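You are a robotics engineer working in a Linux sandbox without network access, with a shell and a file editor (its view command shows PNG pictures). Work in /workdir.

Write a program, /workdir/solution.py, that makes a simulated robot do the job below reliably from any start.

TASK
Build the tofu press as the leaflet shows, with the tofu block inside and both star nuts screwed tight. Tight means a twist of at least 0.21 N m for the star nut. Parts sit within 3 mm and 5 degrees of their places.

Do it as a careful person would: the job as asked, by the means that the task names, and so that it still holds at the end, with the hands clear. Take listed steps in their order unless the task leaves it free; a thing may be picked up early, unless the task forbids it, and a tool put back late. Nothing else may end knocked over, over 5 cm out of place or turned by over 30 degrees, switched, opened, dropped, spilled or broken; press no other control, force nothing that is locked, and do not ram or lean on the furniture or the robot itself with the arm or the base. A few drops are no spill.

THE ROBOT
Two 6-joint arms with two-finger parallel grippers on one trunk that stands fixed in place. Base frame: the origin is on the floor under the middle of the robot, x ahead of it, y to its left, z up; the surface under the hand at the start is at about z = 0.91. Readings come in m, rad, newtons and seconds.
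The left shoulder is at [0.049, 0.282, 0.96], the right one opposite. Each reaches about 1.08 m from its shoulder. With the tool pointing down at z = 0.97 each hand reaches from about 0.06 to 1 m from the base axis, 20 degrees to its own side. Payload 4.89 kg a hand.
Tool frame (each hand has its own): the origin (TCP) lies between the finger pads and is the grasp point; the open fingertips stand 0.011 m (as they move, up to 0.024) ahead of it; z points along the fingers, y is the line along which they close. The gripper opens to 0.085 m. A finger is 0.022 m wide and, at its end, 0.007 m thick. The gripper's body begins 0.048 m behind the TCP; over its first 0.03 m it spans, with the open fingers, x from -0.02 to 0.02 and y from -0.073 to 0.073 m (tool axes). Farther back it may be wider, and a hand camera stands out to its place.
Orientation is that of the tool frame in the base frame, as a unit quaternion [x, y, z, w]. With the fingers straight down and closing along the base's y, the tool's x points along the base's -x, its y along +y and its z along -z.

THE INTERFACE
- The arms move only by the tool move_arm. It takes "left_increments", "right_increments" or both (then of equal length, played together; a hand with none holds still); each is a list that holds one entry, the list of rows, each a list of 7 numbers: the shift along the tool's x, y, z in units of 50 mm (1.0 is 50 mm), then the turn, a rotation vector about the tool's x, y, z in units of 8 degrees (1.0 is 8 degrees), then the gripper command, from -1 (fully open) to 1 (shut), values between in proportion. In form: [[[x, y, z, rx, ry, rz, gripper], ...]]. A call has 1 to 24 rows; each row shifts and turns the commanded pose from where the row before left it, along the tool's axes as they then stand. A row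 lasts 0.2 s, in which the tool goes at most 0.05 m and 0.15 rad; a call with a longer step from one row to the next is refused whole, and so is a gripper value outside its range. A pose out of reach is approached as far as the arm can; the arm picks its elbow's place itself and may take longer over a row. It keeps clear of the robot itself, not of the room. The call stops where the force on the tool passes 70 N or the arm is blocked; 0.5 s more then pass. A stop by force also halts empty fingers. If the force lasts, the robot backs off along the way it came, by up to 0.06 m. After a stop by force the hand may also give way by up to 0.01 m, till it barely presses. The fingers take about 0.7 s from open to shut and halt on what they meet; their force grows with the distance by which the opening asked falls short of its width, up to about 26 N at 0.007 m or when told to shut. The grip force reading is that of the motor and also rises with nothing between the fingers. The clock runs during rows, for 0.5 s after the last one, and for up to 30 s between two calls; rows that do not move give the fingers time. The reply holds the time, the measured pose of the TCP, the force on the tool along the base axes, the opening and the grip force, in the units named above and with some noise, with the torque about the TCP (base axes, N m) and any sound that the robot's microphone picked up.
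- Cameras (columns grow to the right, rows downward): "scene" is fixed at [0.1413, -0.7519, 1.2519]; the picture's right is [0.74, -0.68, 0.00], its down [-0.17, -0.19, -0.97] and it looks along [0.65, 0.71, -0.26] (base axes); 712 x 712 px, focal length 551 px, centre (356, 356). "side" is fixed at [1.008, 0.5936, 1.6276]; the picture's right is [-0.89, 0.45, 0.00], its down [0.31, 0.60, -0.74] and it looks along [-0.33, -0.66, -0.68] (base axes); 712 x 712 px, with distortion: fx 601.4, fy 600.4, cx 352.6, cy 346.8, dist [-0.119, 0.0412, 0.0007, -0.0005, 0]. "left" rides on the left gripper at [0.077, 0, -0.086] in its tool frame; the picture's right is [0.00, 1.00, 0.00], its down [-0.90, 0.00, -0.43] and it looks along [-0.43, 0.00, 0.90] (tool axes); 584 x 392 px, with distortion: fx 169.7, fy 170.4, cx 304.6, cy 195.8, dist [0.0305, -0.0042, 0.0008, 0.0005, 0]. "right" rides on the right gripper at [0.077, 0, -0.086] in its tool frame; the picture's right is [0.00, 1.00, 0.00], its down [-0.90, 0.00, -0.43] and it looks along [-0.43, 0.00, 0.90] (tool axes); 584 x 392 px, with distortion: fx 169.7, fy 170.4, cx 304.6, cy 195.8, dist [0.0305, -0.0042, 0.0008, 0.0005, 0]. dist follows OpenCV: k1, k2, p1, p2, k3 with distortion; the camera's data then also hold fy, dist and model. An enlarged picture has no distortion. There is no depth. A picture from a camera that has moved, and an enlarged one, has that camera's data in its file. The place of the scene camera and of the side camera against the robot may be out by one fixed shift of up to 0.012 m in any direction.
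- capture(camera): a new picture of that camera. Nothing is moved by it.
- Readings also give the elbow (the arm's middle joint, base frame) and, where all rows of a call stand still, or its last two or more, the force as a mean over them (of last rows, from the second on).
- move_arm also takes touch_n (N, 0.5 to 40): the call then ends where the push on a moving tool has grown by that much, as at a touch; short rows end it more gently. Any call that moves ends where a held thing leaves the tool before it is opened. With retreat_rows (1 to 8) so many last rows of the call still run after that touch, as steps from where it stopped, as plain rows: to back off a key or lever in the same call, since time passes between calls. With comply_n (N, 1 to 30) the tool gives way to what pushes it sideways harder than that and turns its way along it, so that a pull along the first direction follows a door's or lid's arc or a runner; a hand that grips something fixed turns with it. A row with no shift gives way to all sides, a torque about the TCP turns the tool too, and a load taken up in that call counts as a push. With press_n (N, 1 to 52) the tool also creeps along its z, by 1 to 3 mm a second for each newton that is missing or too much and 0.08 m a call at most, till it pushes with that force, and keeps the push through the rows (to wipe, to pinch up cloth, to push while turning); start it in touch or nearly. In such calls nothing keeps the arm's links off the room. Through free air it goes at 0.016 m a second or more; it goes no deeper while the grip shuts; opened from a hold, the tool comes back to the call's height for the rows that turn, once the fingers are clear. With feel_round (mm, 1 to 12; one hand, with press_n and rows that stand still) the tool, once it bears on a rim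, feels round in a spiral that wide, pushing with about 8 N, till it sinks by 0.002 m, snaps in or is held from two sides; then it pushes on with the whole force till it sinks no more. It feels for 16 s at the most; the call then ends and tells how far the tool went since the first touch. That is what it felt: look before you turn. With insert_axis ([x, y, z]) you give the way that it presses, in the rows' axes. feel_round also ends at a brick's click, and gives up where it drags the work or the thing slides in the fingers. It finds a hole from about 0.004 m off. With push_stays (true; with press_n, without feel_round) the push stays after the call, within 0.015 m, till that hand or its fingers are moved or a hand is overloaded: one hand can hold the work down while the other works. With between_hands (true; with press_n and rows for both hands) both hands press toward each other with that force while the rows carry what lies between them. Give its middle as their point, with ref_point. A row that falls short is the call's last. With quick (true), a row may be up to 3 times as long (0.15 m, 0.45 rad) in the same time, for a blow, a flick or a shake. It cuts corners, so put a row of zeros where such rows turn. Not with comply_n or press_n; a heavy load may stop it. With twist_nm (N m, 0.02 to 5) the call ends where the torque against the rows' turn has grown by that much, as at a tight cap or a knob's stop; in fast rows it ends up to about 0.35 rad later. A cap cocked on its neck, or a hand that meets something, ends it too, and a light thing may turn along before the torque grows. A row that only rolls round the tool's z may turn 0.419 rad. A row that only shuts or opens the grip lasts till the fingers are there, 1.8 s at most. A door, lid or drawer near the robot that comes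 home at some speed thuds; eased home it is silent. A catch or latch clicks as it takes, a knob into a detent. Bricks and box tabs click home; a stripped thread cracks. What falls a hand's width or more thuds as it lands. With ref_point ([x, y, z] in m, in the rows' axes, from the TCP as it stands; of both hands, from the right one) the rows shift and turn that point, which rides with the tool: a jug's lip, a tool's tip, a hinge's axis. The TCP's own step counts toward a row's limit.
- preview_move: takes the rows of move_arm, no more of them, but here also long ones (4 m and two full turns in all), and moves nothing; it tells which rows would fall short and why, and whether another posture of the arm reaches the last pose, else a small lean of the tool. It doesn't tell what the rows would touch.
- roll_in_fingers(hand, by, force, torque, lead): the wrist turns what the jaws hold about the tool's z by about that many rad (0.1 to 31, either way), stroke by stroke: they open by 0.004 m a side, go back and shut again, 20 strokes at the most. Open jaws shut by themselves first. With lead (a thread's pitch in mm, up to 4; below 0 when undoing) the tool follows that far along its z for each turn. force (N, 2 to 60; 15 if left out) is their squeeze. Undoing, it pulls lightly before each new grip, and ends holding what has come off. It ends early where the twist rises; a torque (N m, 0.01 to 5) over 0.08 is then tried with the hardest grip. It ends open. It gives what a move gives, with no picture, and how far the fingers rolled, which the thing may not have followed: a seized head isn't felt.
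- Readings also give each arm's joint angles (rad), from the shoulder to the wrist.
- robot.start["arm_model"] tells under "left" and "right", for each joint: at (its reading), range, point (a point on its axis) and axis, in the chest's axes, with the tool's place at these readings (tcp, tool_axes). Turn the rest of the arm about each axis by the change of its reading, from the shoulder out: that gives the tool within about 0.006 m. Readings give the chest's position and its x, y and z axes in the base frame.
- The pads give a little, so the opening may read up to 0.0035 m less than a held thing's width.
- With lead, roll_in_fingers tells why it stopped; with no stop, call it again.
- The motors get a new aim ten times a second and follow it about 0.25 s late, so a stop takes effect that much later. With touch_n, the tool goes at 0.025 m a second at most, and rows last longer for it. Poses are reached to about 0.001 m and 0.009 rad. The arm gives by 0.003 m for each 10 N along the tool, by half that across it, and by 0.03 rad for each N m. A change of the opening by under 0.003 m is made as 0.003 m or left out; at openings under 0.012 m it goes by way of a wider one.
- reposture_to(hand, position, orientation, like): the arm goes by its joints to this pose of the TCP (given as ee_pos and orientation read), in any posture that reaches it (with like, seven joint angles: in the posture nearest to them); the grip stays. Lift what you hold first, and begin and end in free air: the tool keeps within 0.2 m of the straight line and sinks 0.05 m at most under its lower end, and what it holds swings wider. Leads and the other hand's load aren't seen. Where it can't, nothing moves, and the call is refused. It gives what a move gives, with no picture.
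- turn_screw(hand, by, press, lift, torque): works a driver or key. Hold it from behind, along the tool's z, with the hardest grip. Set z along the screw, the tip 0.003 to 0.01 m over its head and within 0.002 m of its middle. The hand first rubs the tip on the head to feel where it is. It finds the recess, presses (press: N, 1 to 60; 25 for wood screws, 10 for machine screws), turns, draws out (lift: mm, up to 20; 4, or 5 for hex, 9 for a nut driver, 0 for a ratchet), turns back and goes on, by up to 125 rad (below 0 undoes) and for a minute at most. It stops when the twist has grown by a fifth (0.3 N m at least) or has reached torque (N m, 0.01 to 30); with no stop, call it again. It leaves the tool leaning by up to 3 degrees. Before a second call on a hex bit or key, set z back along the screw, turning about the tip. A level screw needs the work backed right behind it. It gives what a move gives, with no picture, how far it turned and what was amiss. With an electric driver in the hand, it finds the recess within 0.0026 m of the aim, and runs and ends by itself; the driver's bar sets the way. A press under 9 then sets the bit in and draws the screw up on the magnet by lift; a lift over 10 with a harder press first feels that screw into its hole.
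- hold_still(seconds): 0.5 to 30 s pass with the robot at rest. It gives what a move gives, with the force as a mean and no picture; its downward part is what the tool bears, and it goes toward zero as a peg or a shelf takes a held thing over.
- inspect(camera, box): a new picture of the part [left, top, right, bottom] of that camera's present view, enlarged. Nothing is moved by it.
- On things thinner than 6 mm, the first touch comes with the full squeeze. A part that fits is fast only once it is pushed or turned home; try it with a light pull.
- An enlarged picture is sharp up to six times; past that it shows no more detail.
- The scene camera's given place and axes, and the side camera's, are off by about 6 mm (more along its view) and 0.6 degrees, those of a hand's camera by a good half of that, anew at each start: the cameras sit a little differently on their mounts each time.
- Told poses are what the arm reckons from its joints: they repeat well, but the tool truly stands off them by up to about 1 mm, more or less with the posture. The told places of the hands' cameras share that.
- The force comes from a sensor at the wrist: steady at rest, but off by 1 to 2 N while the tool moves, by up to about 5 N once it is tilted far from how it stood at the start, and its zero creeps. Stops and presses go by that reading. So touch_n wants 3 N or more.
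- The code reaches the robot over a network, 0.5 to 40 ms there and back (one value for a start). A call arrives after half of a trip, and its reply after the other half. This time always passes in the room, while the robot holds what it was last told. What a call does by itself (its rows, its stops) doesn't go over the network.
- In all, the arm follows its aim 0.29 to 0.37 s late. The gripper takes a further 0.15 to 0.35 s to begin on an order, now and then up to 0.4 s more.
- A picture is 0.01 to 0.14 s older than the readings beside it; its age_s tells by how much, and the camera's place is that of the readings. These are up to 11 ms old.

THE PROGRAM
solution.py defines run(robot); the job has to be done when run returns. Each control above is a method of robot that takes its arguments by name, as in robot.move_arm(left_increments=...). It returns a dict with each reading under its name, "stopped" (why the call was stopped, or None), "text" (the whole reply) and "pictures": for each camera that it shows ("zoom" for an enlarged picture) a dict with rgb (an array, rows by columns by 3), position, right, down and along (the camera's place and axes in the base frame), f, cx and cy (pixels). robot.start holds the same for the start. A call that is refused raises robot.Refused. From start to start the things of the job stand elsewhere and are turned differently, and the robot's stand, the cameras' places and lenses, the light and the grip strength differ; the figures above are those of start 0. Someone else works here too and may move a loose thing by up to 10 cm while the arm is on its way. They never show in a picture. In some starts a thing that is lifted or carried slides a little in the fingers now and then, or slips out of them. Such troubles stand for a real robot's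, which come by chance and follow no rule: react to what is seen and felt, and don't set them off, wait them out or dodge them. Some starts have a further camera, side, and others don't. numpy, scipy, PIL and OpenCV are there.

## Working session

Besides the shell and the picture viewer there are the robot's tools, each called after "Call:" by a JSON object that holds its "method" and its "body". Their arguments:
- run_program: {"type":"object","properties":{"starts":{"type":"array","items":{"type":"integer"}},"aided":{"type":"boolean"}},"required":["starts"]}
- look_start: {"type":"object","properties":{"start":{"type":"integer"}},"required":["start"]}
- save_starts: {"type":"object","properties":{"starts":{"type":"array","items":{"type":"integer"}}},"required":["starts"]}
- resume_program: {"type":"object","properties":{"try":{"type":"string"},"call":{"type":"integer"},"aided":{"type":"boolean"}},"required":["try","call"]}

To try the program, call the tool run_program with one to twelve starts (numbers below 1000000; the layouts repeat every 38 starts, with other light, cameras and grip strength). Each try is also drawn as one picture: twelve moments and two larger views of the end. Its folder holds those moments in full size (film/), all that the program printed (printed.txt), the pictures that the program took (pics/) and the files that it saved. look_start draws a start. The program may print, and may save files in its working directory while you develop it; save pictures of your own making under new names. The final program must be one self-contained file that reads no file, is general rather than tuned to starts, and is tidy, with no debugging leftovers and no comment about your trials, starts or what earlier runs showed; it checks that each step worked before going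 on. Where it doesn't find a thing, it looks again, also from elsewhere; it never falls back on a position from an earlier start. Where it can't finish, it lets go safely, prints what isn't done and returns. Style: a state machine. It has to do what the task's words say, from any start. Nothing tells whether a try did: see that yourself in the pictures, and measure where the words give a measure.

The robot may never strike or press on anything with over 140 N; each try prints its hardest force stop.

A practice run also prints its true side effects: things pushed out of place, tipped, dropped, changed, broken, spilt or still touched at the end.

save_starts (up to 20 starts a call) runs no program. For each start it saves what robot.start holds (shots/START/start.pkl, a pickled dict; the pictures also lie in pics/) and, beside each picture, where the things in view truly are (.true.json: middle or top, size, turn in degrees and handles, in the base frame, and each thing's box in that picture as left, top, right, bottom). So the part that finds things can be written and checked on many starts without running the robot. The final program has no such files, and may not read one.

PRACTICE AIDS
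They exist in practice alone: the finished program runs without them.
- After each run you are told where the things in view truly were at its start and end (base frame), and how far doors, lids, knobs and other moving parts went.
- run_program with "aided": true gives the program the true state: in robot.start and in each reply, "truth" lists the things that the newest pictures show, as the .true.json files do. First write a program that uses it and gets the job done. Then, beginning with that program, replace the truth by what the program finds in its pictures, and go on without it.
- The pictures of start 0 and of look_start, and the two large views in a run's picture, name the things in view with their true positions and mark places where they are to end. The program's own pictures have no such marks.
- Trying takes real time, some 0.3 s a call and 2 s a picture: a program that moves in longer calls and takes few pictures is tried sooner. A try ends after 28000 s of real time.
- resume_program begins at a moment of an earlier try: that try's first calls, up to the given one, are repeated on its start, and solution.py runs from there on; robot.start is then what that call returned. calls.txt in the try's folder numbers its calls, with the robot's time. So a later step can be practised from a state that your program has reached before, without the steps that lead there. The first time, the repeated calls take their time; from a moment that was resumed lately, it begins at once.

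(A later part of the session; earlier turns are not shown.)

```bash
cd /workdir; ls; wc -l src/*.py; cat dev/head.txt; cat src/a_geometry.py src/b_parts.py
```

```text
dev
pics
runs
shots
solution.py
src
start0
viz
   216 src/a_geometry.py
   168 src/b_parts.py
   228 src/c_vision.py
   177 src/c_xsearch.py
   252 src/d_arm.py
   238 src/e_scene.py
   302 src/f_plan.py
   524 src/g_job.py
  2105 total
"""Builds the tofu press: long boards, short boards, drain grid, tofu, lid, bar and two star nuts.

Every part is found by fitting a model of its edges to the pictures. A state machine fetches the parts in the
leaflet's order, measures how each one sits in the fingers, lowers it into place by touch and checks it in new
pictures. A part that has been moved or has slipped out is sought, set right and taken again.
"""

import collections
import enum
import functools
import itertools
import math

import cv2
import numpy as np
from scipy import ndimage
from scipy.optimize import least_squares
from scipy.spatial import cKDTree
from scipy.spatial.transform import Rotation

MM = 1e-3
DEG = math.pi / 180
UP = np.array([0.0, 0.0, 1.0])


# ---------------------------------------------------------------------------
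# Poses are 4 x 4 matrices
# ---------------------------------------------------------------------------

def pose(position=(0, 0, 0), rotation=np.eye(3)):
    T = np.eye(4)
    T[:3, :3] = rotation
    T[:3, 3] = position
    return T


def shift(x=0.0, y=0.0, z=0.0):
    return pose((x, y, z))


def turn(x=0.0, y=0.0, z=0.0):
    return pose(rotation=Rotation.from_rotvec([x, y, z]).as_matrix())


def twist(v):
    return shift(*v[:3]) @ turn(*v[3:])


def untwist(T):
    return np.r_[T[:3, 3], Rotation.from_matrix(T[:3, :3]).as_rotvec()]


def inv(T):
    return np.linalg.inv(T)


def apply(T, points):
    return np.asarray(points) @ T[:3, :3].T + T[:3, 3]


def about(point, move):
    """A move along the base axes that turns about the given point."""
    return shift(*point) @ move @ shift(*-np.asarray(point))


def heading(T):
    return math.atan2(T[1, 0], T[0, 0])


def wrap(angle, period=2 * math.pi):
    return (angle + period / 2) % period - period / 2


def unit(v):
    v = np.asarray(v, float)
    return v / np.maximum(np.linalg.norm(v, axis=-1, keepdims=True), 1e-12)


def norm(v):
    return float(np.linalg.norm(v))


# ---------------------------------------------------------------------------
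# Edge models
# ---------------------------------------------------------------------------

def rounded(length, width, radius, steps=4):
    """Anticlockwise outline of a rectangle with round corners."""
    points = []
    for k, (sx, sy) in enumerate([(1, 1), (-1, 1), (-1, -1), (1, -1)]):
        for a in (np.linspace(0, 90, steps + 1) if radius else [0]):
            a = (a + 90 * k) * DEG
            points.append([sx * (length / 2 - radius) + radius * math.cos(a),
                           sy * (width / 2 - radius) + radius * math.sin(a)])
    return np.array(points)


def circle(radius, count=24):
    a = np.arange(count) * 2 * math.pi / count
    return np.c_[np.cos(a), np.sin(a)] * np.reshape(radius, (-1, 1))


class Shape:
    """Points along a part's edges and the boxes that its bulk fills. Built in mm, kept in m."""

    def __init__(self, spacing=2.5):
        self.spacing = spacing
        self.samples = np.zeros((0, 14))
        self.boxes = []

    point = property(lambda self: self.samples[:, 0:3])
    tangent = property(lambda self: self.samples[:, 3:6])
    face_a = property(lambda self: self.samples[:, 6:9])
    face_b = property(lambda self: self.samples[:, 9:12])
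    convex = property(lambda self: self.samples[:, 12] > 0)
    span = property(lambda self: self.samples[:, 13])

    def prism(self, outline, bottom, top, chamfer=0.0, frame=np.eye(4), hole=False, rims=(True, True)):
        """Add the edges of an outline drawn from bottom to top, its rims chamfered."""
        ring = np.c_[outline, np.zeros(len(outline))][::-1 if hole else 1]
        out = np.cross(unit(np.roll(ring, -1, 0) - ring), UP)
        before = np.roll(out, 1, 0)
        inner = ring - chamfer * (out + before) / (1 + (out * before).sum(1))[:, None]
        rows = []

        def edge(p, q, a, b, convex, count):
            along = (np.arange(count)[:, None] + 0.5) / count
            rest = np.r_[unit(q - p), a, b, convex, norm(q - p) / count * MM]
            rows.append(np.c_[(p + along * (q - p)) * MM, np.tile(rest, (count, 1))])

        for i in range(len(ring)):
            j = (i + 1) % len(ring)
            count = max(1, round(norm(ring[j] - ring[i]) / self.spacing))
            for z, sense, shown in ((bottom, -1, rims[0]), (top, 1, rims[1])):
                cap = sense * UP
                if not shown:
                    edge(ring[i] + z * UP, ring[j] + z * UP, out[i], -cap, False, count)
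                elif chamfer:
                    bevel = unit(out[i] + cap)
                    low = z * UP - chamfer * cap
                    edge(inner[i] + z * UP, inner[j] + z * UP, cap, bevel, True, count)
                    edge(ring[i] + low, ring[j] + low, bevel, out[i], True, count)
                else:
                    edge(ring[i] + z * UP, ring[j] + z * UP, cap, out[i], True, count)
            edge(ring[i] + (bottom + chamfer) * UP, ring[i] + (top - chamfer) * UP, before[i], out[i],
                 np.cross(before[i], out[i])[2] > 0, max(1, round((top - bottom) / self.spacing)))
        self._add(np.vstack(rows), frame)
        return self

    def bulk(self, xs, ys, zs, frame=np.eye(4)):
        """Add a box that hides what lies behind it."""
        low, high = np.sort(np.array([xs, ys, zs], float), 1).T * MM
        self.boxes.append((frame @ shift(*(low + high) / 2), (high - low) / 2))
        return self

    def column(self, radius, zs, frame=np.eye(4)):
        """Add the bulk of an upright cylinder."""
        side = (-0.68 * radius, 0.68 * radius)
        return self.bulk(side, side, zs, frame).bulk(side, side, zs, frame @ turn(z=math.pi / 4))

    def join(self, other, frame):
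        """Add another shape, standing at the given pose."""
        self._add(other.samples.copy(), frame)
        self.boxes += [(frame @ T, half) for T, half in other.boxes]
        return self

    def _add(self, rows, frame):
        for k in range(0, 12, 3):
            rows[:, k:k + 3] = rows[:, k:k + 3] @ frame[:3, :3].T
        rows[:, :3] += frame[:3, 3]
        self.samples = np.vstack([self.samples, rows])

    def boxes_at(self, T):
        return [(T @ B, half) for B, half in self.boxes]

    def edges_from(self, eye):
        """Which points show as edges to an eye in the shape's frame, and how much each one counts."""
        toward = unit(eye - self.point)
        a, b = (toward * self.face_a).sum(1), (toward * self.face_b).sum(1)
        outline = (a * b < 0) & self.convex
        crease = (a > 0.05) & (b > 0.05) & ((self.face_a * self.face_b).sum(1) < 0.8)
        index = np.flatnonzero(outline | crease)
        index = index[~hidden(self.point[index], eye, self.boxes)]
        return index, np.where(outline[index], 1.0, 0.4) * self.span[index] / (2.5 * MM)


def hidden(points, eye, boxes):
    """Which points have a box between them and the eye."""
    result = np.zeros(len(points), bool)
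    for T, half in boxes:
        origin = (eye - T[:3, 3]) @ T[:3, :3]
        ray = (points - eye) @ T[:3, :3]
        ray[np.abs(ray) < 1e-9] = 1e-9
        a, b = (-half - origin) / ray, (half - origin) / ray
        enter, leave = np.minimum(a, b).max(1), np.maximum(a, b).min(1)
        result |= (0 < enter) & (enter < leave) & (enter < 0.997)
    return result


def clearance(points, boxes):
    """The least distance from any of the points to any of the boxes; below zero one lies inside."""
    if not len(points) or not boxes:
        return math.inf
    T, half = (np.array(column) for column in zip(*boxes))
    out = np.abs(T[:, :3, :3].transpose(0, 2, 1) @ (points.T - T[:, :3, 3:])) - half[..., None]
    deepest = out.max(1).min()
    return deepest if deepest < 0 else math.sqrt((np.maximum(out, 0) ** 2).sum(1).min())


def hull(points):
    """The outline round points, as seen from above."""
    return cv2.convexHull(points[:, :2].astype(np.float32))


def outside(outline, points):
    """How far the farthest of the points lies outside an outline, as seen from above."""
    return max([0.0] + [-cv2.pointPolygonTest(outline, (float(x), float(y)), True) for x, y, _ in points])


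def lattice(boxes, steps=(-1, 1)):
    """Points spread through each box, by default its corners."""
    spread = np.array(list(itertools.product(steps, repeat=3)))
    return np.vstack([apply(T, spread * half) for T, half in boxes] or [np.zeros((0, 3))])
from a_geometry import *  # build:drop


# ---------------------------------------------------------------------------
# The kit. Each part's frame lies in the middle of its underside, x along its length.
# ---------------------------------------------------------------------------

COUNTER = 0.91
DECK, GROOVE_FLOOR, GROOVE_Y, WALL_TOP = 20, 14, 34, 70
POST_X, SHOULDER, STUD_TOP = 86, 94, 114
NOTCH_X, NOTCH_DEPTH, SLOT = 50.4, 25, 10.8
RACK_FLOOR, DISH_FLOOR = 5, 5
RACK_SLOTS = {"long board": (22, 66), "short board": (-22, -66)}


def base_shape():
    shape = Shape().prism(rounded(212, 116, 6), 3, DECK, 1)
    shape.bulk((-103, 103), (-57, 57), (0, GROOVE_FLOOR - 1)).bulk((-103, 103), (-28, 28), (0, DECK - 0.6))
    for side in (-1, 1):
        groove = rounded(136.8, SLOT, 0) + [0, side * GROOVE_Y]
        shape.prism(groove, GROOVE_FLOOR, DECK, 1, hole=True, rims=(False, True))
        shape.bulk((-103, 103), (side * 40, side * 57), (0, DECK - 0.6))
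        shape.bulk((side * 69, side * 105), (-55, 55), (0, DECK - 0.6))
        post = shift(side * POST_X * MM)
        for radius, bottom, top in ((9, DECK, SHOULDER), (4, SHOULDER, STUD_TOP)):
            shape.prism(circle(radius), bottom, top, 0.8, post, rims=(False, True))
            shape.column(radius, (bottom, top - 0.6), post)
    return shape


def rack_shape():
    shape = Shape().prism(rounded(154, 164, 6), 1, 13, 1).bulk((-75, 75), (-80, 80), (0, RACK_FLOOR - 1))
    for y in (-88, -44, 0, 44, 88):
        shape.bulk((-75, 75), np.clip((y - 15.5, y + 15.5), -80, 80), (0, 12.4))
    for name, length in (("long board", 140), ("short board", 108)):
        for y in RACK_SLOTS[name]:
            shape.prism(rounded(length, 11, 0) + [0, y], RACK_FLOOR, 13, 1, hole=True, rims=(False, True))
    return shape


def dish_shape():
    shape = Shape().prism(rounded(112, 80, 12), 0, 10, rims=(False, True))
    return shape.bulk((-50, 50), (-35, 35), (0, DISH_FLOOR - 1))


def scale_shape():
    shape = Shape().prism(rounded(220, 168, 18), 4, 18)
    return shape.bulk((-109, 109), (-72, 72), (0, 17.4)).bulk((-98, 98), (-83, 83), (0, 17.4))


def board_shape(length, height, notch, notches_up):
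    end, a, b, low = length / 2, notch - SLOT / 2, notch + SLOT / 2, height - NOTCH_DEPTH
    half = np.array([(end, 0), (end, height), (b + 1.2, height), (b, height - 1.2), (b, low),
                     (a, low), (a, height - 1.2), (a - 1.2, height)])
    frame = turn(x=math.pi / 2) if notches_up else shift(z=height * MM) @ turn(x=-math.pi / 2)
    shape = Shape().prism(np.vstack([half, half[::-1] * [-1, 1]]), -5, 5, 1, frame)
    for left, right, top in ((-end, end, low), (-a, a, height), (b, end, height), (-end, -b, height)):
        shape.bulk((left + 0.9, right - 0.9), (0.9, top - 1), (-4.1, 4.1), frame)
    return shape


def grid_shape():
    shape = Shape().prism(rounded(88, 55, 2, 2), 0, 9, 1).bulk((-43, 43), (-26.5, 26.5), (1.2, 7.8))
    for x in range(-30, 31, 15):
        shape.prism(rounded(4, 38, 0) + [x, 0], 0, 9, 1, hole=True)
    return shape


def tofu_shape(width):
    shape = Shape().prism(rounded(83.6, width, 2, 2), 0, 32.6, 1.2)
    return shape.bulk((-41, 41), (1 - width / 2, width / 2 - 1), (1, 32))


def lid_shape():
    shape = Shape().prism(rounded(88, 55, 2, 2), 0, 10, 1).bulk((-43, 43), (-26.5, 26.5), (0.6, 9.4))
    shape.prism(rounded(52, 22, 1.5, 2), 10, 31, 1, rims=(False, True))
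    return shape.bulk((-25.3, 25.3), (-10.3, 10.3), (10, 30.3))


def bar_shape():
    shape = Shape().prism(rounded(204, 26, 8), 0, 14, 1.2).bulk((-99, 99), (-12, 12), (1.3, 12.7))
    for side in (-1, 1):
        shape.prism(circle(4.7, 16) + [side * POST_X, 0], 0, 14, 1.2, hole=True)
    return shape


def nut_shape():
    """A six-lobed knob on a boss; two of its flats face along y."""
    lobes = 15.6 + 1.63 * np.cos(np.arange(48) * math.pi / 4)
    shape = Shape().prism(circle(lobes, 48), 10, 23, 1).prism(circle(9), 0, 10, rims=(True, False))
    shape.prism(circle(4.2, 12), 0, 3, hole=True, rims=(True, False))
    return shape.column(14, (10.6, 22.4)).column(9, (0, 10))


Grip = collections.namedtuple("Grip", "width height offsets tilts", defaults=((0,), (0,)))
Faces = collections.namedtuple("Faces", "frame width room", defaults=(math.inf,))


def notch_faces(length, notch, height):
    """A board's ears and its middle, as pinched with a finger in a notch."""
    inner, outer, room = notch - SLOT / 2, notch + SLOT / 2, SLOT - 7.4
    spans = [(outer, length / 2), (-length / 2, -outer)] + [(-inner, inner)] * (inner < 40)
    return [Faces(shift((a + b) / 2 * MM, 0, height * MM) @ turn(z=math.pi / 2), b - a, room) for a, b in spans]


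def nut_faces():
    """A nut's lobes and its boss, as pinched from each side."""
    return [Faces(shift(z=z * MM) @ turn(z=(angle + 60 * k) * DEG), width)
            for z, angle, width in ((16, 30, 33), (5, 0, 18), (5, 30, 18)) for k in range(3)]


class Kind:
    """A sort of part: its looks, the turn after which it looks the same, and how it is held and built in.

    The proof is the share of its edges that a picture must bear out. A grip tells the width between the pads,
    the fingertips' height on the part, the offsets along it and the tilts of the hand, the best first. Other
    faces by which it can be pinched lie across the y of their frame, with so much room for the fingers to open.
    The entry is the height on the base at which the part begins to go in, and the play is how far it may be off
    there. A reversible part is the same upside down.
    """

    def __init__(self, name, shape, colours, proof, period=math.pi, grip=None, seats=(), entry=0, play=0, push=8,
                 reversible=False, faces=()):
        self.name, self.shape, self.colours, self.proof = name, shape, colours, proof
        self.period, self.grip, self.reversible, self.faces = period, grip, reversible, list(faces)
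        self.seats = [shift(x * MM, y * MM, z * MM) @ turn(z=yaw * DEG) for x, y, z, yaw in seats]
        self.entry, self.play, self.push = entry * MM, play * MM, push
        self.size = shape.point.max(0) * [2, 2, 1]
        self.middle = self.size[2] / 2 * UP
        self.turns = [turn(z=k * period) for k in range(round(2 * math.pi / period))]
        self.flip = about(self.middle, turn(x=math.pi))

    def shifts(self, T, other):
        """How its corners are shifted between two poses of the part, its symmetry aside."""
        corners = lattice([(shift(*self.middle), self.size / 2)])
        return min((apply(T @ spin, corners) - apply(other, corners) for spin in self.turns), key=norm)

    def apart(self, T, other):
        return np.linalg.norm(self.shifts(T, other), axis=1).max()

    def sits(self, T, place):
        """Whether the part at this pose has come to rest at a place."""
        x, y, z = np.abs(self.shifts(T, place)).max(0)
        return z < 2.5 * MM and max(x, y) < 3 * MM + 3 * self.play


BASE = Kind("base", base_shape(), ["brown"], 0.47, grip=Grip(18, 72, (-POST_X,), (0, 15, 30)))
RACK = Kind("rack", rack_shape(), ["brown", "orange", "yellow"], 0.47, 2 * math.pi)
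DISH = Kind("dish", dish_shape(), [], 1)
SCALE = Kind("scale", scale_shape(), ["dark"], 0.5)
LONG = Kind("long board", board_shape(136, 56, NOTCH_X, True), ["orange"], 0.55,
            grip=Grip(10, 32, (0, -12, 12, -24), (20, 10, 30, 0, 38, -12)), faces=notch_faces(136, NOTCH_X, 48),
            seats=[(0, y, GROOVE_FLOOR, 0) for y in (-GROOVE_Y, GROOVE_Y)], entry=DECK, play=0.4)
SHORT = Kind("short board", board_shape(104, 50, GROOVE_Y, False), ["yellow"], 0.55,
             grip=Grip(10, 36, (-2.5, 0), (30, 25, 35)), faces=notch_faces(104, GROOVE_Y, 8),
             seats=[(x, 0, DECK, 90) for x in (-NOTCH_X, NOTCH_X)], entry=WALL_TOP, play=0.4)
GRID = Kind("drain grid", grid_shape(), ["orange"], 0.68, grip=Grip(55, 3.5, (0, -8, 8, -16), (0, 8, -8)),
            seats=[(0, 0, DECK, 0)], entry=WALL_TOP, play=0.4, reversible=True)
TOFU = Kind("tofu", tofu_shape(52), ["white"], 0.6, grip=Grip(52, 15, (0, -8), (0, 10, -10, 20)),
            seats=[(0, 0, 29, 0)], entry=WALL_TOP, play=1.0, push=3, reversible=True)
LID = Kind("lid", lid_shape(), ["orange", "yellow"], 0.58, grip=Grip(22, 15, (0, -8), (0, 10, -10, 20)),
           faces=[Faces(shift(z=5 * MM), 55)], seats=[(0, 0, 62, 0)], entry=WALL_TOP, play=0.6, push=4)
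BAR = Kind("bar", bar_shape(), ["yellow"], 0.54, grip=Grip(26, 3.5, (0, -10), (0, 10, -10)),
           seats=[(0, 0, SHOULDER, 0)], entry=STUD_TOP, play=0.5, reversible=True)
NUT = Kind("star nut", nut_shape(), ["red"], 0.6, math.pi / 3, grip=Grip(29.7, 9), faces=nut_faces(),
           seats=[(x, 0, 108, 0) for x in (-POST_X, POST_X)], entry=STUD_TOP, play=0.5)
ON_COUNTER = [BASE, RACK, GRID, TOFU, LID, BAR, NUT]
LEAFLET = [LONG, LONG, SHORT, SHORT, GRID, TOFU, LID, BAR, NUT, NUT]
```

```bash
cd /workdir; cat src/c_vision.py src/c_xsearch.py
```

```text
from b_parts import *  # build:drop


# ---------------------------------------------------------------------------
# Finding edge models in pictures
# ---------------------------------------------------------------------------

# Ranges of lightness, chroma and hue in CIE Lab, and how softly each range ends.
COLOURS = {"red": ((20, 75), (36, 99), (10, 41)),
           "brown": ((20, 62), (17, 35), (36, 57)),
           "orange": ((30, 88), (28, 60), (49, 69)),
           "yellow": ((45, 100), (24, 55), (64, 112)),
           "white": ((70, 100), (0, 17), (-180, 180)),
           "dark": ((0, 35), (0, 16), (-180, 180))}
COLOUR_MARGIN = (20, 9, 9)
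WORKSPACE = np.array([[0.12, -0.7], [1.2, 0.7]])

# How far a pose may be off its guess: shifts along x, y, z and turns about them.
FLAT = np.array([20 * MM, 20 * MM, 0, 0, 0, 10 * DEG])
LOOSE = np.array([20 * MM, 20 * MM, 6 * MM, 4 * DEG, 4 * DEG, 10 * DEG])
IN_PLANE, UPRIGHT = (0, 1, 5), (0, 2, 4)


def likeness(lab, colours):
    """How well Lab values fit any of the named colours, from 0 to 1."""
    values = (lab[..., 0], np.hypot(lab[..., 1], lab[..., 2]), np.degrees(np.arctan2(lab[..., 2], lab[..., 1])))
    return np.max([np.prod([np.clip(1 + np.minimum(v - low, high - v) / margin, 0, 1)
                            for v, (low, high), margin in zip(values, COLOURS[name], COLOUR_MARGIN)], 0)
                   for name in colours], 0).astype(np.float32)


class View:
    """An undistorted picture, its camera's pose and the boxes of the hand that stands in its way."""

    def __init__(self, picture, camera, blinds=()):
        lab = cv2.cvtColor(np.asarray(picture["rgb"], np.float32) / 255, cv2.COLOR_RGB2Lab)
        self.lab = cv2.GaussianBlur(lab, (0, 0), 0.7)
        self.size = np.array(lab.shape[1::-1])
        self.f, self.centre = picture["f"], np.array([picture["cx"], picture["cy"]]) - 0.5
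        self.camera, self.blinds = camera, list(blinds)

    eye = property(lambda self: self.camera[:3, 3])

    def project(self, points):
        local = apply(inv(self.camera), points)
        return local[..., :2] / np.maximum(local[..., 2:], 1e-3) * self.f + self.centre

    def frames(self, points):
        pixels = self.project(points)
        return ((pixels > 3) & (pixels < self.size - 4)).all(-1)

    def sees(self, points, boxes):
        return self.frames(points) & ~hidden(points, self.eye, self.blinds + list(boxes))

    def sample(self, pixels, method=cv2.INTER_LINEAR):
        pixels = pixels.astype(np.float32)
        return cv2.remap(self.lab, pixels[..., 0], pixels[..., 1], method, borderMode=cv2.BORDER_REPLICATE)

    def tint(self, shape, T, boxes, colours):
        """How much of a shape's bulk shows one of the colours."""
        points = lattice(shape.boxes_at(T), (-0.6, 0, 0.6))
        points = points[self.sees(points, boxes)]
        return float(likeness(self.sample(self.project(points)[None]), colours).mean()) if len(points) else 0.0


def edges_across(view, pixels, along, across, width):
    """The places and strengths of the strongest edges on a line across each pixel."""
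    steps = np.arange(-2 * width, 2 * width + 1) / 2
    line = pixels[:, None] + steps[:, None] * across[:, None]
    profile = sum(view.sample(line + k * along[:, None], cv2.INTER_CUBIC) for k in (-0.4, -0.2, 0, 0.2, 0.4)) / 5
    slope = np.linalg.norm(profile[:, 2:] - profile[:, :-2], axis=2)
    slope *= 50 / np.clip(profile[:, 1:-1, 0], 25, 50)
    before, middle, after = slope[:, :-2], slope[:, 1:-1], slope[:, 2:]
    peak = middle * ((middle > before) & (middle >= after) & (middle > 0.8))
    place = steps[2:-2] + 0.25 * (before - after) / np.minimum(before - 2 * middle + after, -1e-6)
    best = np.argsort(-peak, axis=1)[:, :max(4, width // 3)]
    peak = np.take_along_axis(peak, best, 1)
    return np.take_along_axis(place, best, 1), peak ** 2 / (peak ** 2 + 2.5 ** 2)


class Trace:
    """The edges that some views show across each visible edge point of a shape."""

    def __init__(self, views, shape, T, boxes, reach):
        self.whole = 0.0
        found = [self._follow(view, shape, T, boxes, reach) for view in views]
        self.points, self.weight, self.pixel, self.lever = (np.concatenate([f[k] for f in found]) for k in range(4))
        peaks = max(f[4].shape[1] for f in found)
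        self.offset, self.strength = (np.vstack([np.pad(f[k], ((0, 0), (0, peaks - f[k].shape[1]))) for f in found])
                                      for k in (4, 5))

    def _follow(self, view, shape, T, boxes, reach):
        index, weight = shape.edges_from(apply(inv(T), view.eye))
        self.whole += weight.sum()
        shown = view.sees(apply(T, shape.point[index]), boxes)
        index, weight = index[shown], weight[shown]
        points = apply(T, shape.point[index])
        pixels, local = view.project(points), apply(inv(view.camera), points)
        along = view.project(points + shape.tangent[index] @ T[:3, :3].T * MM) - pixels
        across = unit(along)[:, ::-1] * [1, -1]
        pixel = local[:, 2] / view.f
        lever = np.c_[across, -(across * local[:, :2]).sum(1) / local[:, 2]] @ view.camera[:3, :3].T
        place = strength = np.zeros((0, 1))
        if len(index):
            along = unit(along) * np.maximum(np.linalg.norm(along, axis=1) * shape.span[index] / MM, 3)[:, None]
            place, strength = edges_across(view, pixels, along, across, min(int(reach / np.median(pixel)) + 5, 150))
        return points, weight, pixel, lever, place * pixel[:, None], strength

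    def jacobian(self, frame):
        """How far each point moves across its edge as the shape shifts and turns in the frame."""
        lever = self.lever @ frame[:3, :3]
        return np.c_[lever, np.cross(apply(inv(frame), self.points), lever)]

    def match(self, moved, gate):
        """For each point, moved across its edge by so much: the way to the best edge near it, and its worth."""
        error = self.offset - moved[:, None]
        worth = self.strength * np.exp(-0.5 * (error / np.maximum(gate, 0.8 * self.pixel)[:, None]) ** 2)
        best = np.arange(len(moved)), worth.argmax(1)
        return error[best], worth[best]

    def sweep(self, frame, axes, reach):
        """The best of all moves along three axes of the frame that shift no point by much more than the reach."""
        J = self.jacobian(frame)[:, axes]
        cell = max(reach / 9, 0.35 * MM, 0.7 * np.median(self.pixel))
        count = math.ceil(reach / cell)
        scale = cell / np.where(np.array(axes) < 3, 1.0, np.maximum(np.percentile(np.abs(J), 90, axis=0), 5 * MM))
        moves = np.array(list(itertools.product(range(-count, count + 1), repeat=3)), float)
        bins = np.arange(-4 * count, 4 * count + 1) * cell / 2
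        ridge = np.array([self.match(np.full(len(J), place), 0.7 * cell)[1] for place in bins]).T
        ridge = (ridge * self.weight[:, None]).astype(np.float32)
        some = slice(None, None, 1 + len(J) // 500)
        column = np.rint((moves * scale) @ J[some].T / (cell / 2)).astype(int) + 4 * count
        score = ridge[some][np.arange(column.shape[1]), column.clip(0, len(bins) - 1)].sum(1)
        score *= 1 - 0.04 * (moves ** 2).sum(1) / count ** 2
        move = np.zeros(6)
        move[list(axes)] = moves[score.argmax()] * scale
        return move, cell


Fit = collections.namedtuple("Fit", "pose support firm seen information")


def fit(views, shape, T, boxes=(), reach=6 * MM, sigma=FLAT, pivot=np.eye(4), axes=IN_PLANE):
    """Move a shape from its guessed pose till its edges lie on those of the views.

    The freedoms are counted in the pivot frame, given in the shape's own. Tells the pose, the share of the
    visible edges that the views bear out, that share for the direction of the shift that is borne out least,
    the share of the edges that is visible, and the information on the freedoms.
    """
    start = frame = T @ pivot
    prior = 1 / np.maximum(sigma, 1e-6) ** 2
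    gate = reach / 2
    for stage in range(4):
        trace = Trace(views, shape, frame @ inv(pivot), boxes, 1.5 * reach if stage == 0 else 3 * gate)
        if len(trace.weight) < 12:
            return Fit(T, 0.0, 0.0, 0.0, np.zeros((6, 6)))
        move = np.zeros(6)
        if stage == 0 and reach > 1.2 * MM:
            move, gate = trace.sweep(frame, axes, reach)
        J, drift = trace.jacobian(frame), untwist(inv(start) @ frame)
        for _ in range(4):
            error, worth = trace.match(J @ move, gate)
            weight = worth * trace.weight / np.maximum(0.6 * MM, 1.5 * trace.pixel) ** 2
            information = J.T @ (J * weight[:, None])
            move += np.linalg.solve(information + np.diag(prior), J.T @ (weight * error) - prior * (drift + move))
        frame = frame @ twist(move)
        gate = max(0.55 * gate, 0.25 * MM)
    worth = trace.match(J @ move, 0.35 * MM)[1]
    support = float(np.average(worth, weights=trace.weight))
    pull = trace.weight[:, None] * (trace.lever @ frame[:3, :2]) ** 2
    firm = float(((worth @ pull + support) / (pull.sum(0) + 1)).min())
    return Fit(frame @ inv(pivot), support, firm, trace.weight.sum() / trace.whole, information)


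def top_outlines(shape, rest):
    """The upward edges of a resting shape at each height that has many of them: the height, and for each point
    its place, its direction and its share of them all."""
    points, R = apply(rest, shape.point), rest[:3, :3]
    left = (np.maximum(shape.face_a @ R[2], shape.face_b @ R[2]) > 0.95) & shape.convex
    share, outlines = shape.span / shape.span[left].sum(), []
    while share[left].sum() > 0.15:
        level = max(np.unique(points[left, 2].round(3)),
                    key=lambda z: share[left & (np.abs(points[:, 2] - z) < MM)].sum())
        chosen = left & (np.abs(points[:, 2] - level) < MM)
        way = np.arctan2(*(shape.tangent[chosen] @ R[:2].T).T[::-1])
        outlines.append((level, points[chosen, :2], way, share[chosen]))
        left &= ~chosen
    return outlines


def candidates(view, shape, rest, colours, period, count):
    """Poses on the counter at which the top outlines and colour of a resting shape suit the picture best."""
    outlines = top_outlines(shape, rest)
    radius = np.linalg.norm(apply(rest, shape.point)[:, :2], axis=1).max()
    cell = np.clip(radius / 30, 2 * MM, 3.5 * MM)
    xs, ys = (np.arange(low, high, cell) for low, high in WORKSPACE.T)
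    ground = np.dstack([*np.meshgrid(xs, ys), np.zeros((len(ys), len(xs)))])
    framed = view.frames(ground + outlines[0][0] * UP)
    if framed.sum() < 100:
        return []
    ground, layers = ground[ndimage.find_objects(framed.astype(int))[0]], []
    for level, *_ in outlines:
        framed = view.frames(ground + level * UP)
        plan = cv2.GaussianBlur(view.sample(view.project(ground + level * UP)), (0, 0), 0.6)
        dy, dx = np.gradient(plan, axis=(0, 1))
        energy = (dx * dx + dy * dy).sum(2) + 3.0 ** 2
        layers.append([cv2.GaussianBlur((layer.sum(2) / energy * framed).astype(np.float32), (0, 0), 0.6)
                       for layer in (dy * dy - dx * dx, -2 * dx * dy)] + [likeness(plan, colours) * framed])
    half = math.ceil(radius / cell) + 1
    best, best_yaw = np.zeros((2, *framed.shape), np.float32)
    for yaw in np.linspace(0, period, math.ceil(period * radius / (1.5 * cell)), endpoint=False):
        edges = colour = 0
        for (_, points, way, share), pictures in zip(outlines, layers):
            spots = np.rint(points @ turn(z=yaw)[:2, :2].T / cell).astype(np.int32) + half
            kernels = np.zeros((3, 2 * half + 1, 2 * half + 1), np.float32)
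            for kernel, wave in zip(kernels, (np.cos, np.sin)):
                np.add.at(kernel, (spots[:, 1], spots[:, 0]), wave(2 * (way + yaw)) * share)
            cv2.fillConvexPoly(kernels[2], cv2.convexHull(spots), 1.0)
            kernels[2] *= share.sum() / kernels[2].sum()
            a, b, tint = (cv2.filter2D(picture, -1, kernel, borderType=cv2.BORDER_CONSTANT)
                          for picture, kernel in zip(pictures, kernels))
            edges, colour = edges + a + b, colour + tint
        score = edges * np.minimum(colour + 0.05, 0.8)
        best_yaw[score > best] = yaw
        best = np.maximum(best, score)
    rows, columns = np.nonzero((best == ndimage.maximum_filter(best, 9)) & (best > 0.06))
    order = np.argsort(-best[rows, columns])[:count]
    return [shift(*ground[r, c, :2]) @ turn(z=best_yaw[r, c]) @ rest for r, c in zip(rows[order], columns[order])]
from c_vision import *  # build:drop


# ---------------------------------------------------------------------------
# Searching for a part that may lie in any attitude
# ---------------------------------------------------------------------------

TUMBLED = np.r_[[6 * MM] * 3, [8 * DEG] * 3]


def refine(views, kind, T, boxes, sigma=TUMBLED):
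    """Fit a part to the views with all its freedoms."""
    for reach in (4 * MM, MM):
        result = fit(views, kind.shape, T, boxes, reach, sigma, inv(T) @ shift(*apply(T, kind.middle)))
        T = result.pose
    return result


def visible_edges(shape, eye):
    """Short segments along the edges that a shape shows to an eye in its own frame, and their weights."""
    index, weight = shape.edges_from(eye)
    half = shape.tangent[index] * shape.span[index, None] / 2
    return np.stack([shape.point[index] - half, shape.point[index] + half], 1), weight


class Relief:
    """How high some boxes stand over each spot of the counter."""

    CELL = 2 * MM

    def __init__(self, boxes):
        self.map = np.full(np.ceil(np.ptp(WORKSPACE, axis=0) / self.CELL).astype(int), COUNTER)
        for T, half in boxes:
            points = apply(T, np.stack(np.meshgrid(*(np.linspace(-h, h, int(2 * h / MM) + 2) for h in half)), -1))
            np.maximum.at(self.map, self.cells(points), points[..., 2])
        self.map = ndimage.grey_erosion(self.map, 3)

    def cells(self, points):
        index = ((points[..., :2] - WORKSPACE[0]) / self.CELL).astype(int).clip(0, np.array(self.map.shape) - 1)
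        return index[..., 0], index[..., 1]

    def gap(self, points):
        """How far each set of points could still fall."""
        return (points[..., 2] - self.map[self.cells(points)]).min(-1)


class Clues:
    """A view's colour, and for each direction its distances to the edges that no known segment explains."""

    BINS = 12

    def __init__(self, view, colours, explained):
        self.view, self.colour = view, likeness(view.lab, colours)
        dy, dx = np.gradient(view.lab, axis=(0, 1))
        slope = np.sqrt((dx * dx + dy * dy).sum(2)) * 50 / np.clip(view.lab[..., 0], 25, 50)
        angle = np.arctan2(2 * (dx * dy).sum(2), (dx * dx - dy * dy).sum(2)) / 2
        rows, columns = np.indices(slope.shape, np.float32)
        edges = slope > 2.2
        for side in (-1, 1):
            beside = columns + side * np.cos(angle), rows + side * np.sin(angle)
            edges &= slope >= cv2.remap(slope, *beside, cv2.INTER_LINEAR)
        known, layers = np.rint(view.project(explained)).astype(np.int32), []
        for way in np.arange(self.BINS) * math.pi / self.BINS:
            fresh = (edges & (np.abs(wrap(angle + math.pi / 2 - way, math.pi)) < 16 * DEG)).astype(np.uint8)
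            alike = np.abs(wrap(self.slant(view.project(explained)) - way, math.pi)) < 35 * DEG
            cv2.polylines(fresh, list(known[alike]), False, 0, 3)
            layers.append(cv2.distanceTransform(1 - fresh, cv2.DIST_L2, 3))
        self.distance = np.array(layers)

    @staticmethod
    def slant(segments):
        along = segments[..., 1, :] - segments[..., 0, :]
        return np.arctan2(along[..., 1], along[..., 0])

    def spots(self, pixels):
        index = np.rint(pixels).astype(int).clip(0, self.view.size - 1)
        return index[..., 1], index[..., 0]

    def tint(self, points):
        return self.colour[self.spots(self.view.project(points))]

    def support(self, segments, blur):
        pixels = self.view.project(segments)
        way = np.rint(self.slant(pixels) * self.BINS / math.pi).astype(int) % self.BINS
        return np.exp(-0.5 * (self.distance[(way, *self.spots(pixels.mean(-2)))] / blur) ** 2)


class Search:
    """Strews guesses where the views show a part's colour, drops them onto the known things, given as shapes
    with their poses, and nudges them toward the edges that those things do not explain."""

    def __init__(self, views, kind, known):
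        self.views, self.kind, self.random = views, kind, np.random.default_rng(0)
        self.boxes = [box for shape, T in known for box in shape.boxes_at(T)]
        self.relief, self.clues = Relief(self.boxes), []
        for view in views:
            segments = np.vstack([apply(T, visible_edges(shape, apply(inv(T), view.eye))[0]) for shape, T in known])
            self.clues.append(Clues(view, kind.colours, segments[view.sees(segments.mean(1), self.boxes)]))
        self.ways = unit(self.random.normal(size=(300, 3)))
        self.outlines = np.array([self.outline(way) for way in self.ways]) - kind.middle
        self.body = self.random.permutation(lattice(kind.shape.boxes, (-1, -0.5, 0, 0.5, 1)))[:120] - kind.middle
        self.skin = 0.8 * (self.random.choice(kind.shape.point, 24) - kind.middle)

    def outline(self, way, count=40):
        segments, weight = visible_edges(self.kind.shape, self.kind.middle + 0.35 * way)
        return segments[np.searchsorted(np.cumsum(weight), (np.arange(count) + 0.5) * weight.sum() / count)]

    @staticmethod
    def placed(points, R, p):
        return points @ R.transpose(0, 2, 1) + p[:, None]

    def rate(self, R, p, blur):
        """The worth of guesses, given as rotations and the places of the part's middle."""
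        skin, score = self.placed(self.skin, R, p), 0
        for clues in self.clues:
            way = (np.einsum("nij,ni->nj", R, clues.view.eye - p) @ self.ways.T).argmax(1)
            segments = self.placed(self.outlines[way].reshape(len(p), -1, 3), R, p).reshape(len(p), -1, 2, 3)
            tint = np.minimum(0.3 + 1.2 * clues.tint(skin).mean(1), 1)
            score += clues.support(segments, blur).mean(1) * tint / len(self.clues)
        return score - self.unrest(R, p)

    def unrest(self, R, p):
        """How much it speaks against guesses that they sink into the known things or float over them."""
        gap = self.relief.gap(self.placed(self.body, R, p))
        return np.maximum(-gap - 3 * MM, 0) / (60 * MM) + np.maximum(gap - 3 * MM, 0) / (300 * MM)

    def strew(self, near, count=5000):
        random = self.random
        spots = np.c_[random.normal(near[:2], 0.09, (4 * count, 2)), np.zeros(4 * count)]
        spots[:, 2] = 6 * MM - self.relief.gap(spots[:, None])
        odds = np.mean([clues.tint(spots) for clues in self.clues], 0) ** 2 + 1e-3
        p = random.choice(spots, count, p=odds / odds.sum())
        lean = random.normal(size=(count, 3)) * [1, 1, 0] * random.choice([0, 10, 30], (count, 1)) * DEG
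        rest = np.c_[random.integers(4, size=count) * math.pi / 2, random.uniform(0, 2 * math.pi, count)]
        R = (Rotation.from_rotvec(lean) * Rotation.from_euler("xz", rest)).as_matrix()
        p[:, 2] -= self.relief.gap(self.placed(self.body, R, p))
        return R, p, self.rate(R, p, 4.0)

    def guesses(self, near, count=10):
        R, p, score = (np.concatenate(column) for column in zip(*(self.strew(near) for _ in range(20))))
        for keep, blur in ((2500, 4.0), (1200, 3.0), (600, 2.0), (300, 1.3)):
            best = np.argsort(-score)[:keep]
            R, p = R[best], p[best]
            score = self.rate(R, p, blur)
            for _ in range(25):
                step = self.random.normal(size=(keep, 6)) * self.random.integers(2, size=(keep, 6)) * blur * MM
                turned = Rotation.from_rotvec(step[:, 3:] * 4 / norm(self.kind.size)).as_matrix() @ R
                trial = self.rate(turned, p + step[:, :3], blur)
                better = trial > score
                R[better], score[better] = turned[better], trial[better]
                p[better] += step[better, :3]
        poses = []
        for k in np.argsort(-score):
            T = pose(p[k], R[k]) @ shift(*-self.kind.middle)
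            if len(poses) < count and all(self.kind.apart(T, other) > 5 * MM for other in poses):
                poses.append(T)
        return poses

    def worth(self, result):
        R, p = result.pose[None, :3, :3], apply(result.pose, [self.kind.middle])
        tint = np.mean([clues.tint(self.placed(self.skin, R, p)) for clues in self.clues])
        if tint < 0.15 or result.firm < 0.7 * self.kind.proof:
            return 0.0
        return result.support * min(1.0, 0.5 + result.seen) - min(self.unrest(R, p)[0], 0.12)

    def best(self, near, hints):
        """The part's likeliest pose near a spot, at one of the hinted poses or upright anywhere, and its worth."""
        kind = self.kind
        upright = [T for view in self.views
                   for T in candidates(view, kind.shape, shift(z=COUNTER), kind.colours, kind.period, 2)
                   if self.relief.gap(apply(T, self.body + kind.middle)) > -6 * MM]
        results = [refine(self.views, kind, T, self.boxes) for T in hints + upright + self.guesses(near)]
        T = max(results, key=self.worth).pose
        results.append(refine(self.views, kind, T @ kind.flip, self.boxes))
        result = max(results, key=self.worth)
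        overturned = kind.reversible and result.pose[2, 2] < 0
        return result.pose @ kind.flip if overturned else result.pose, self.worth(result)
```

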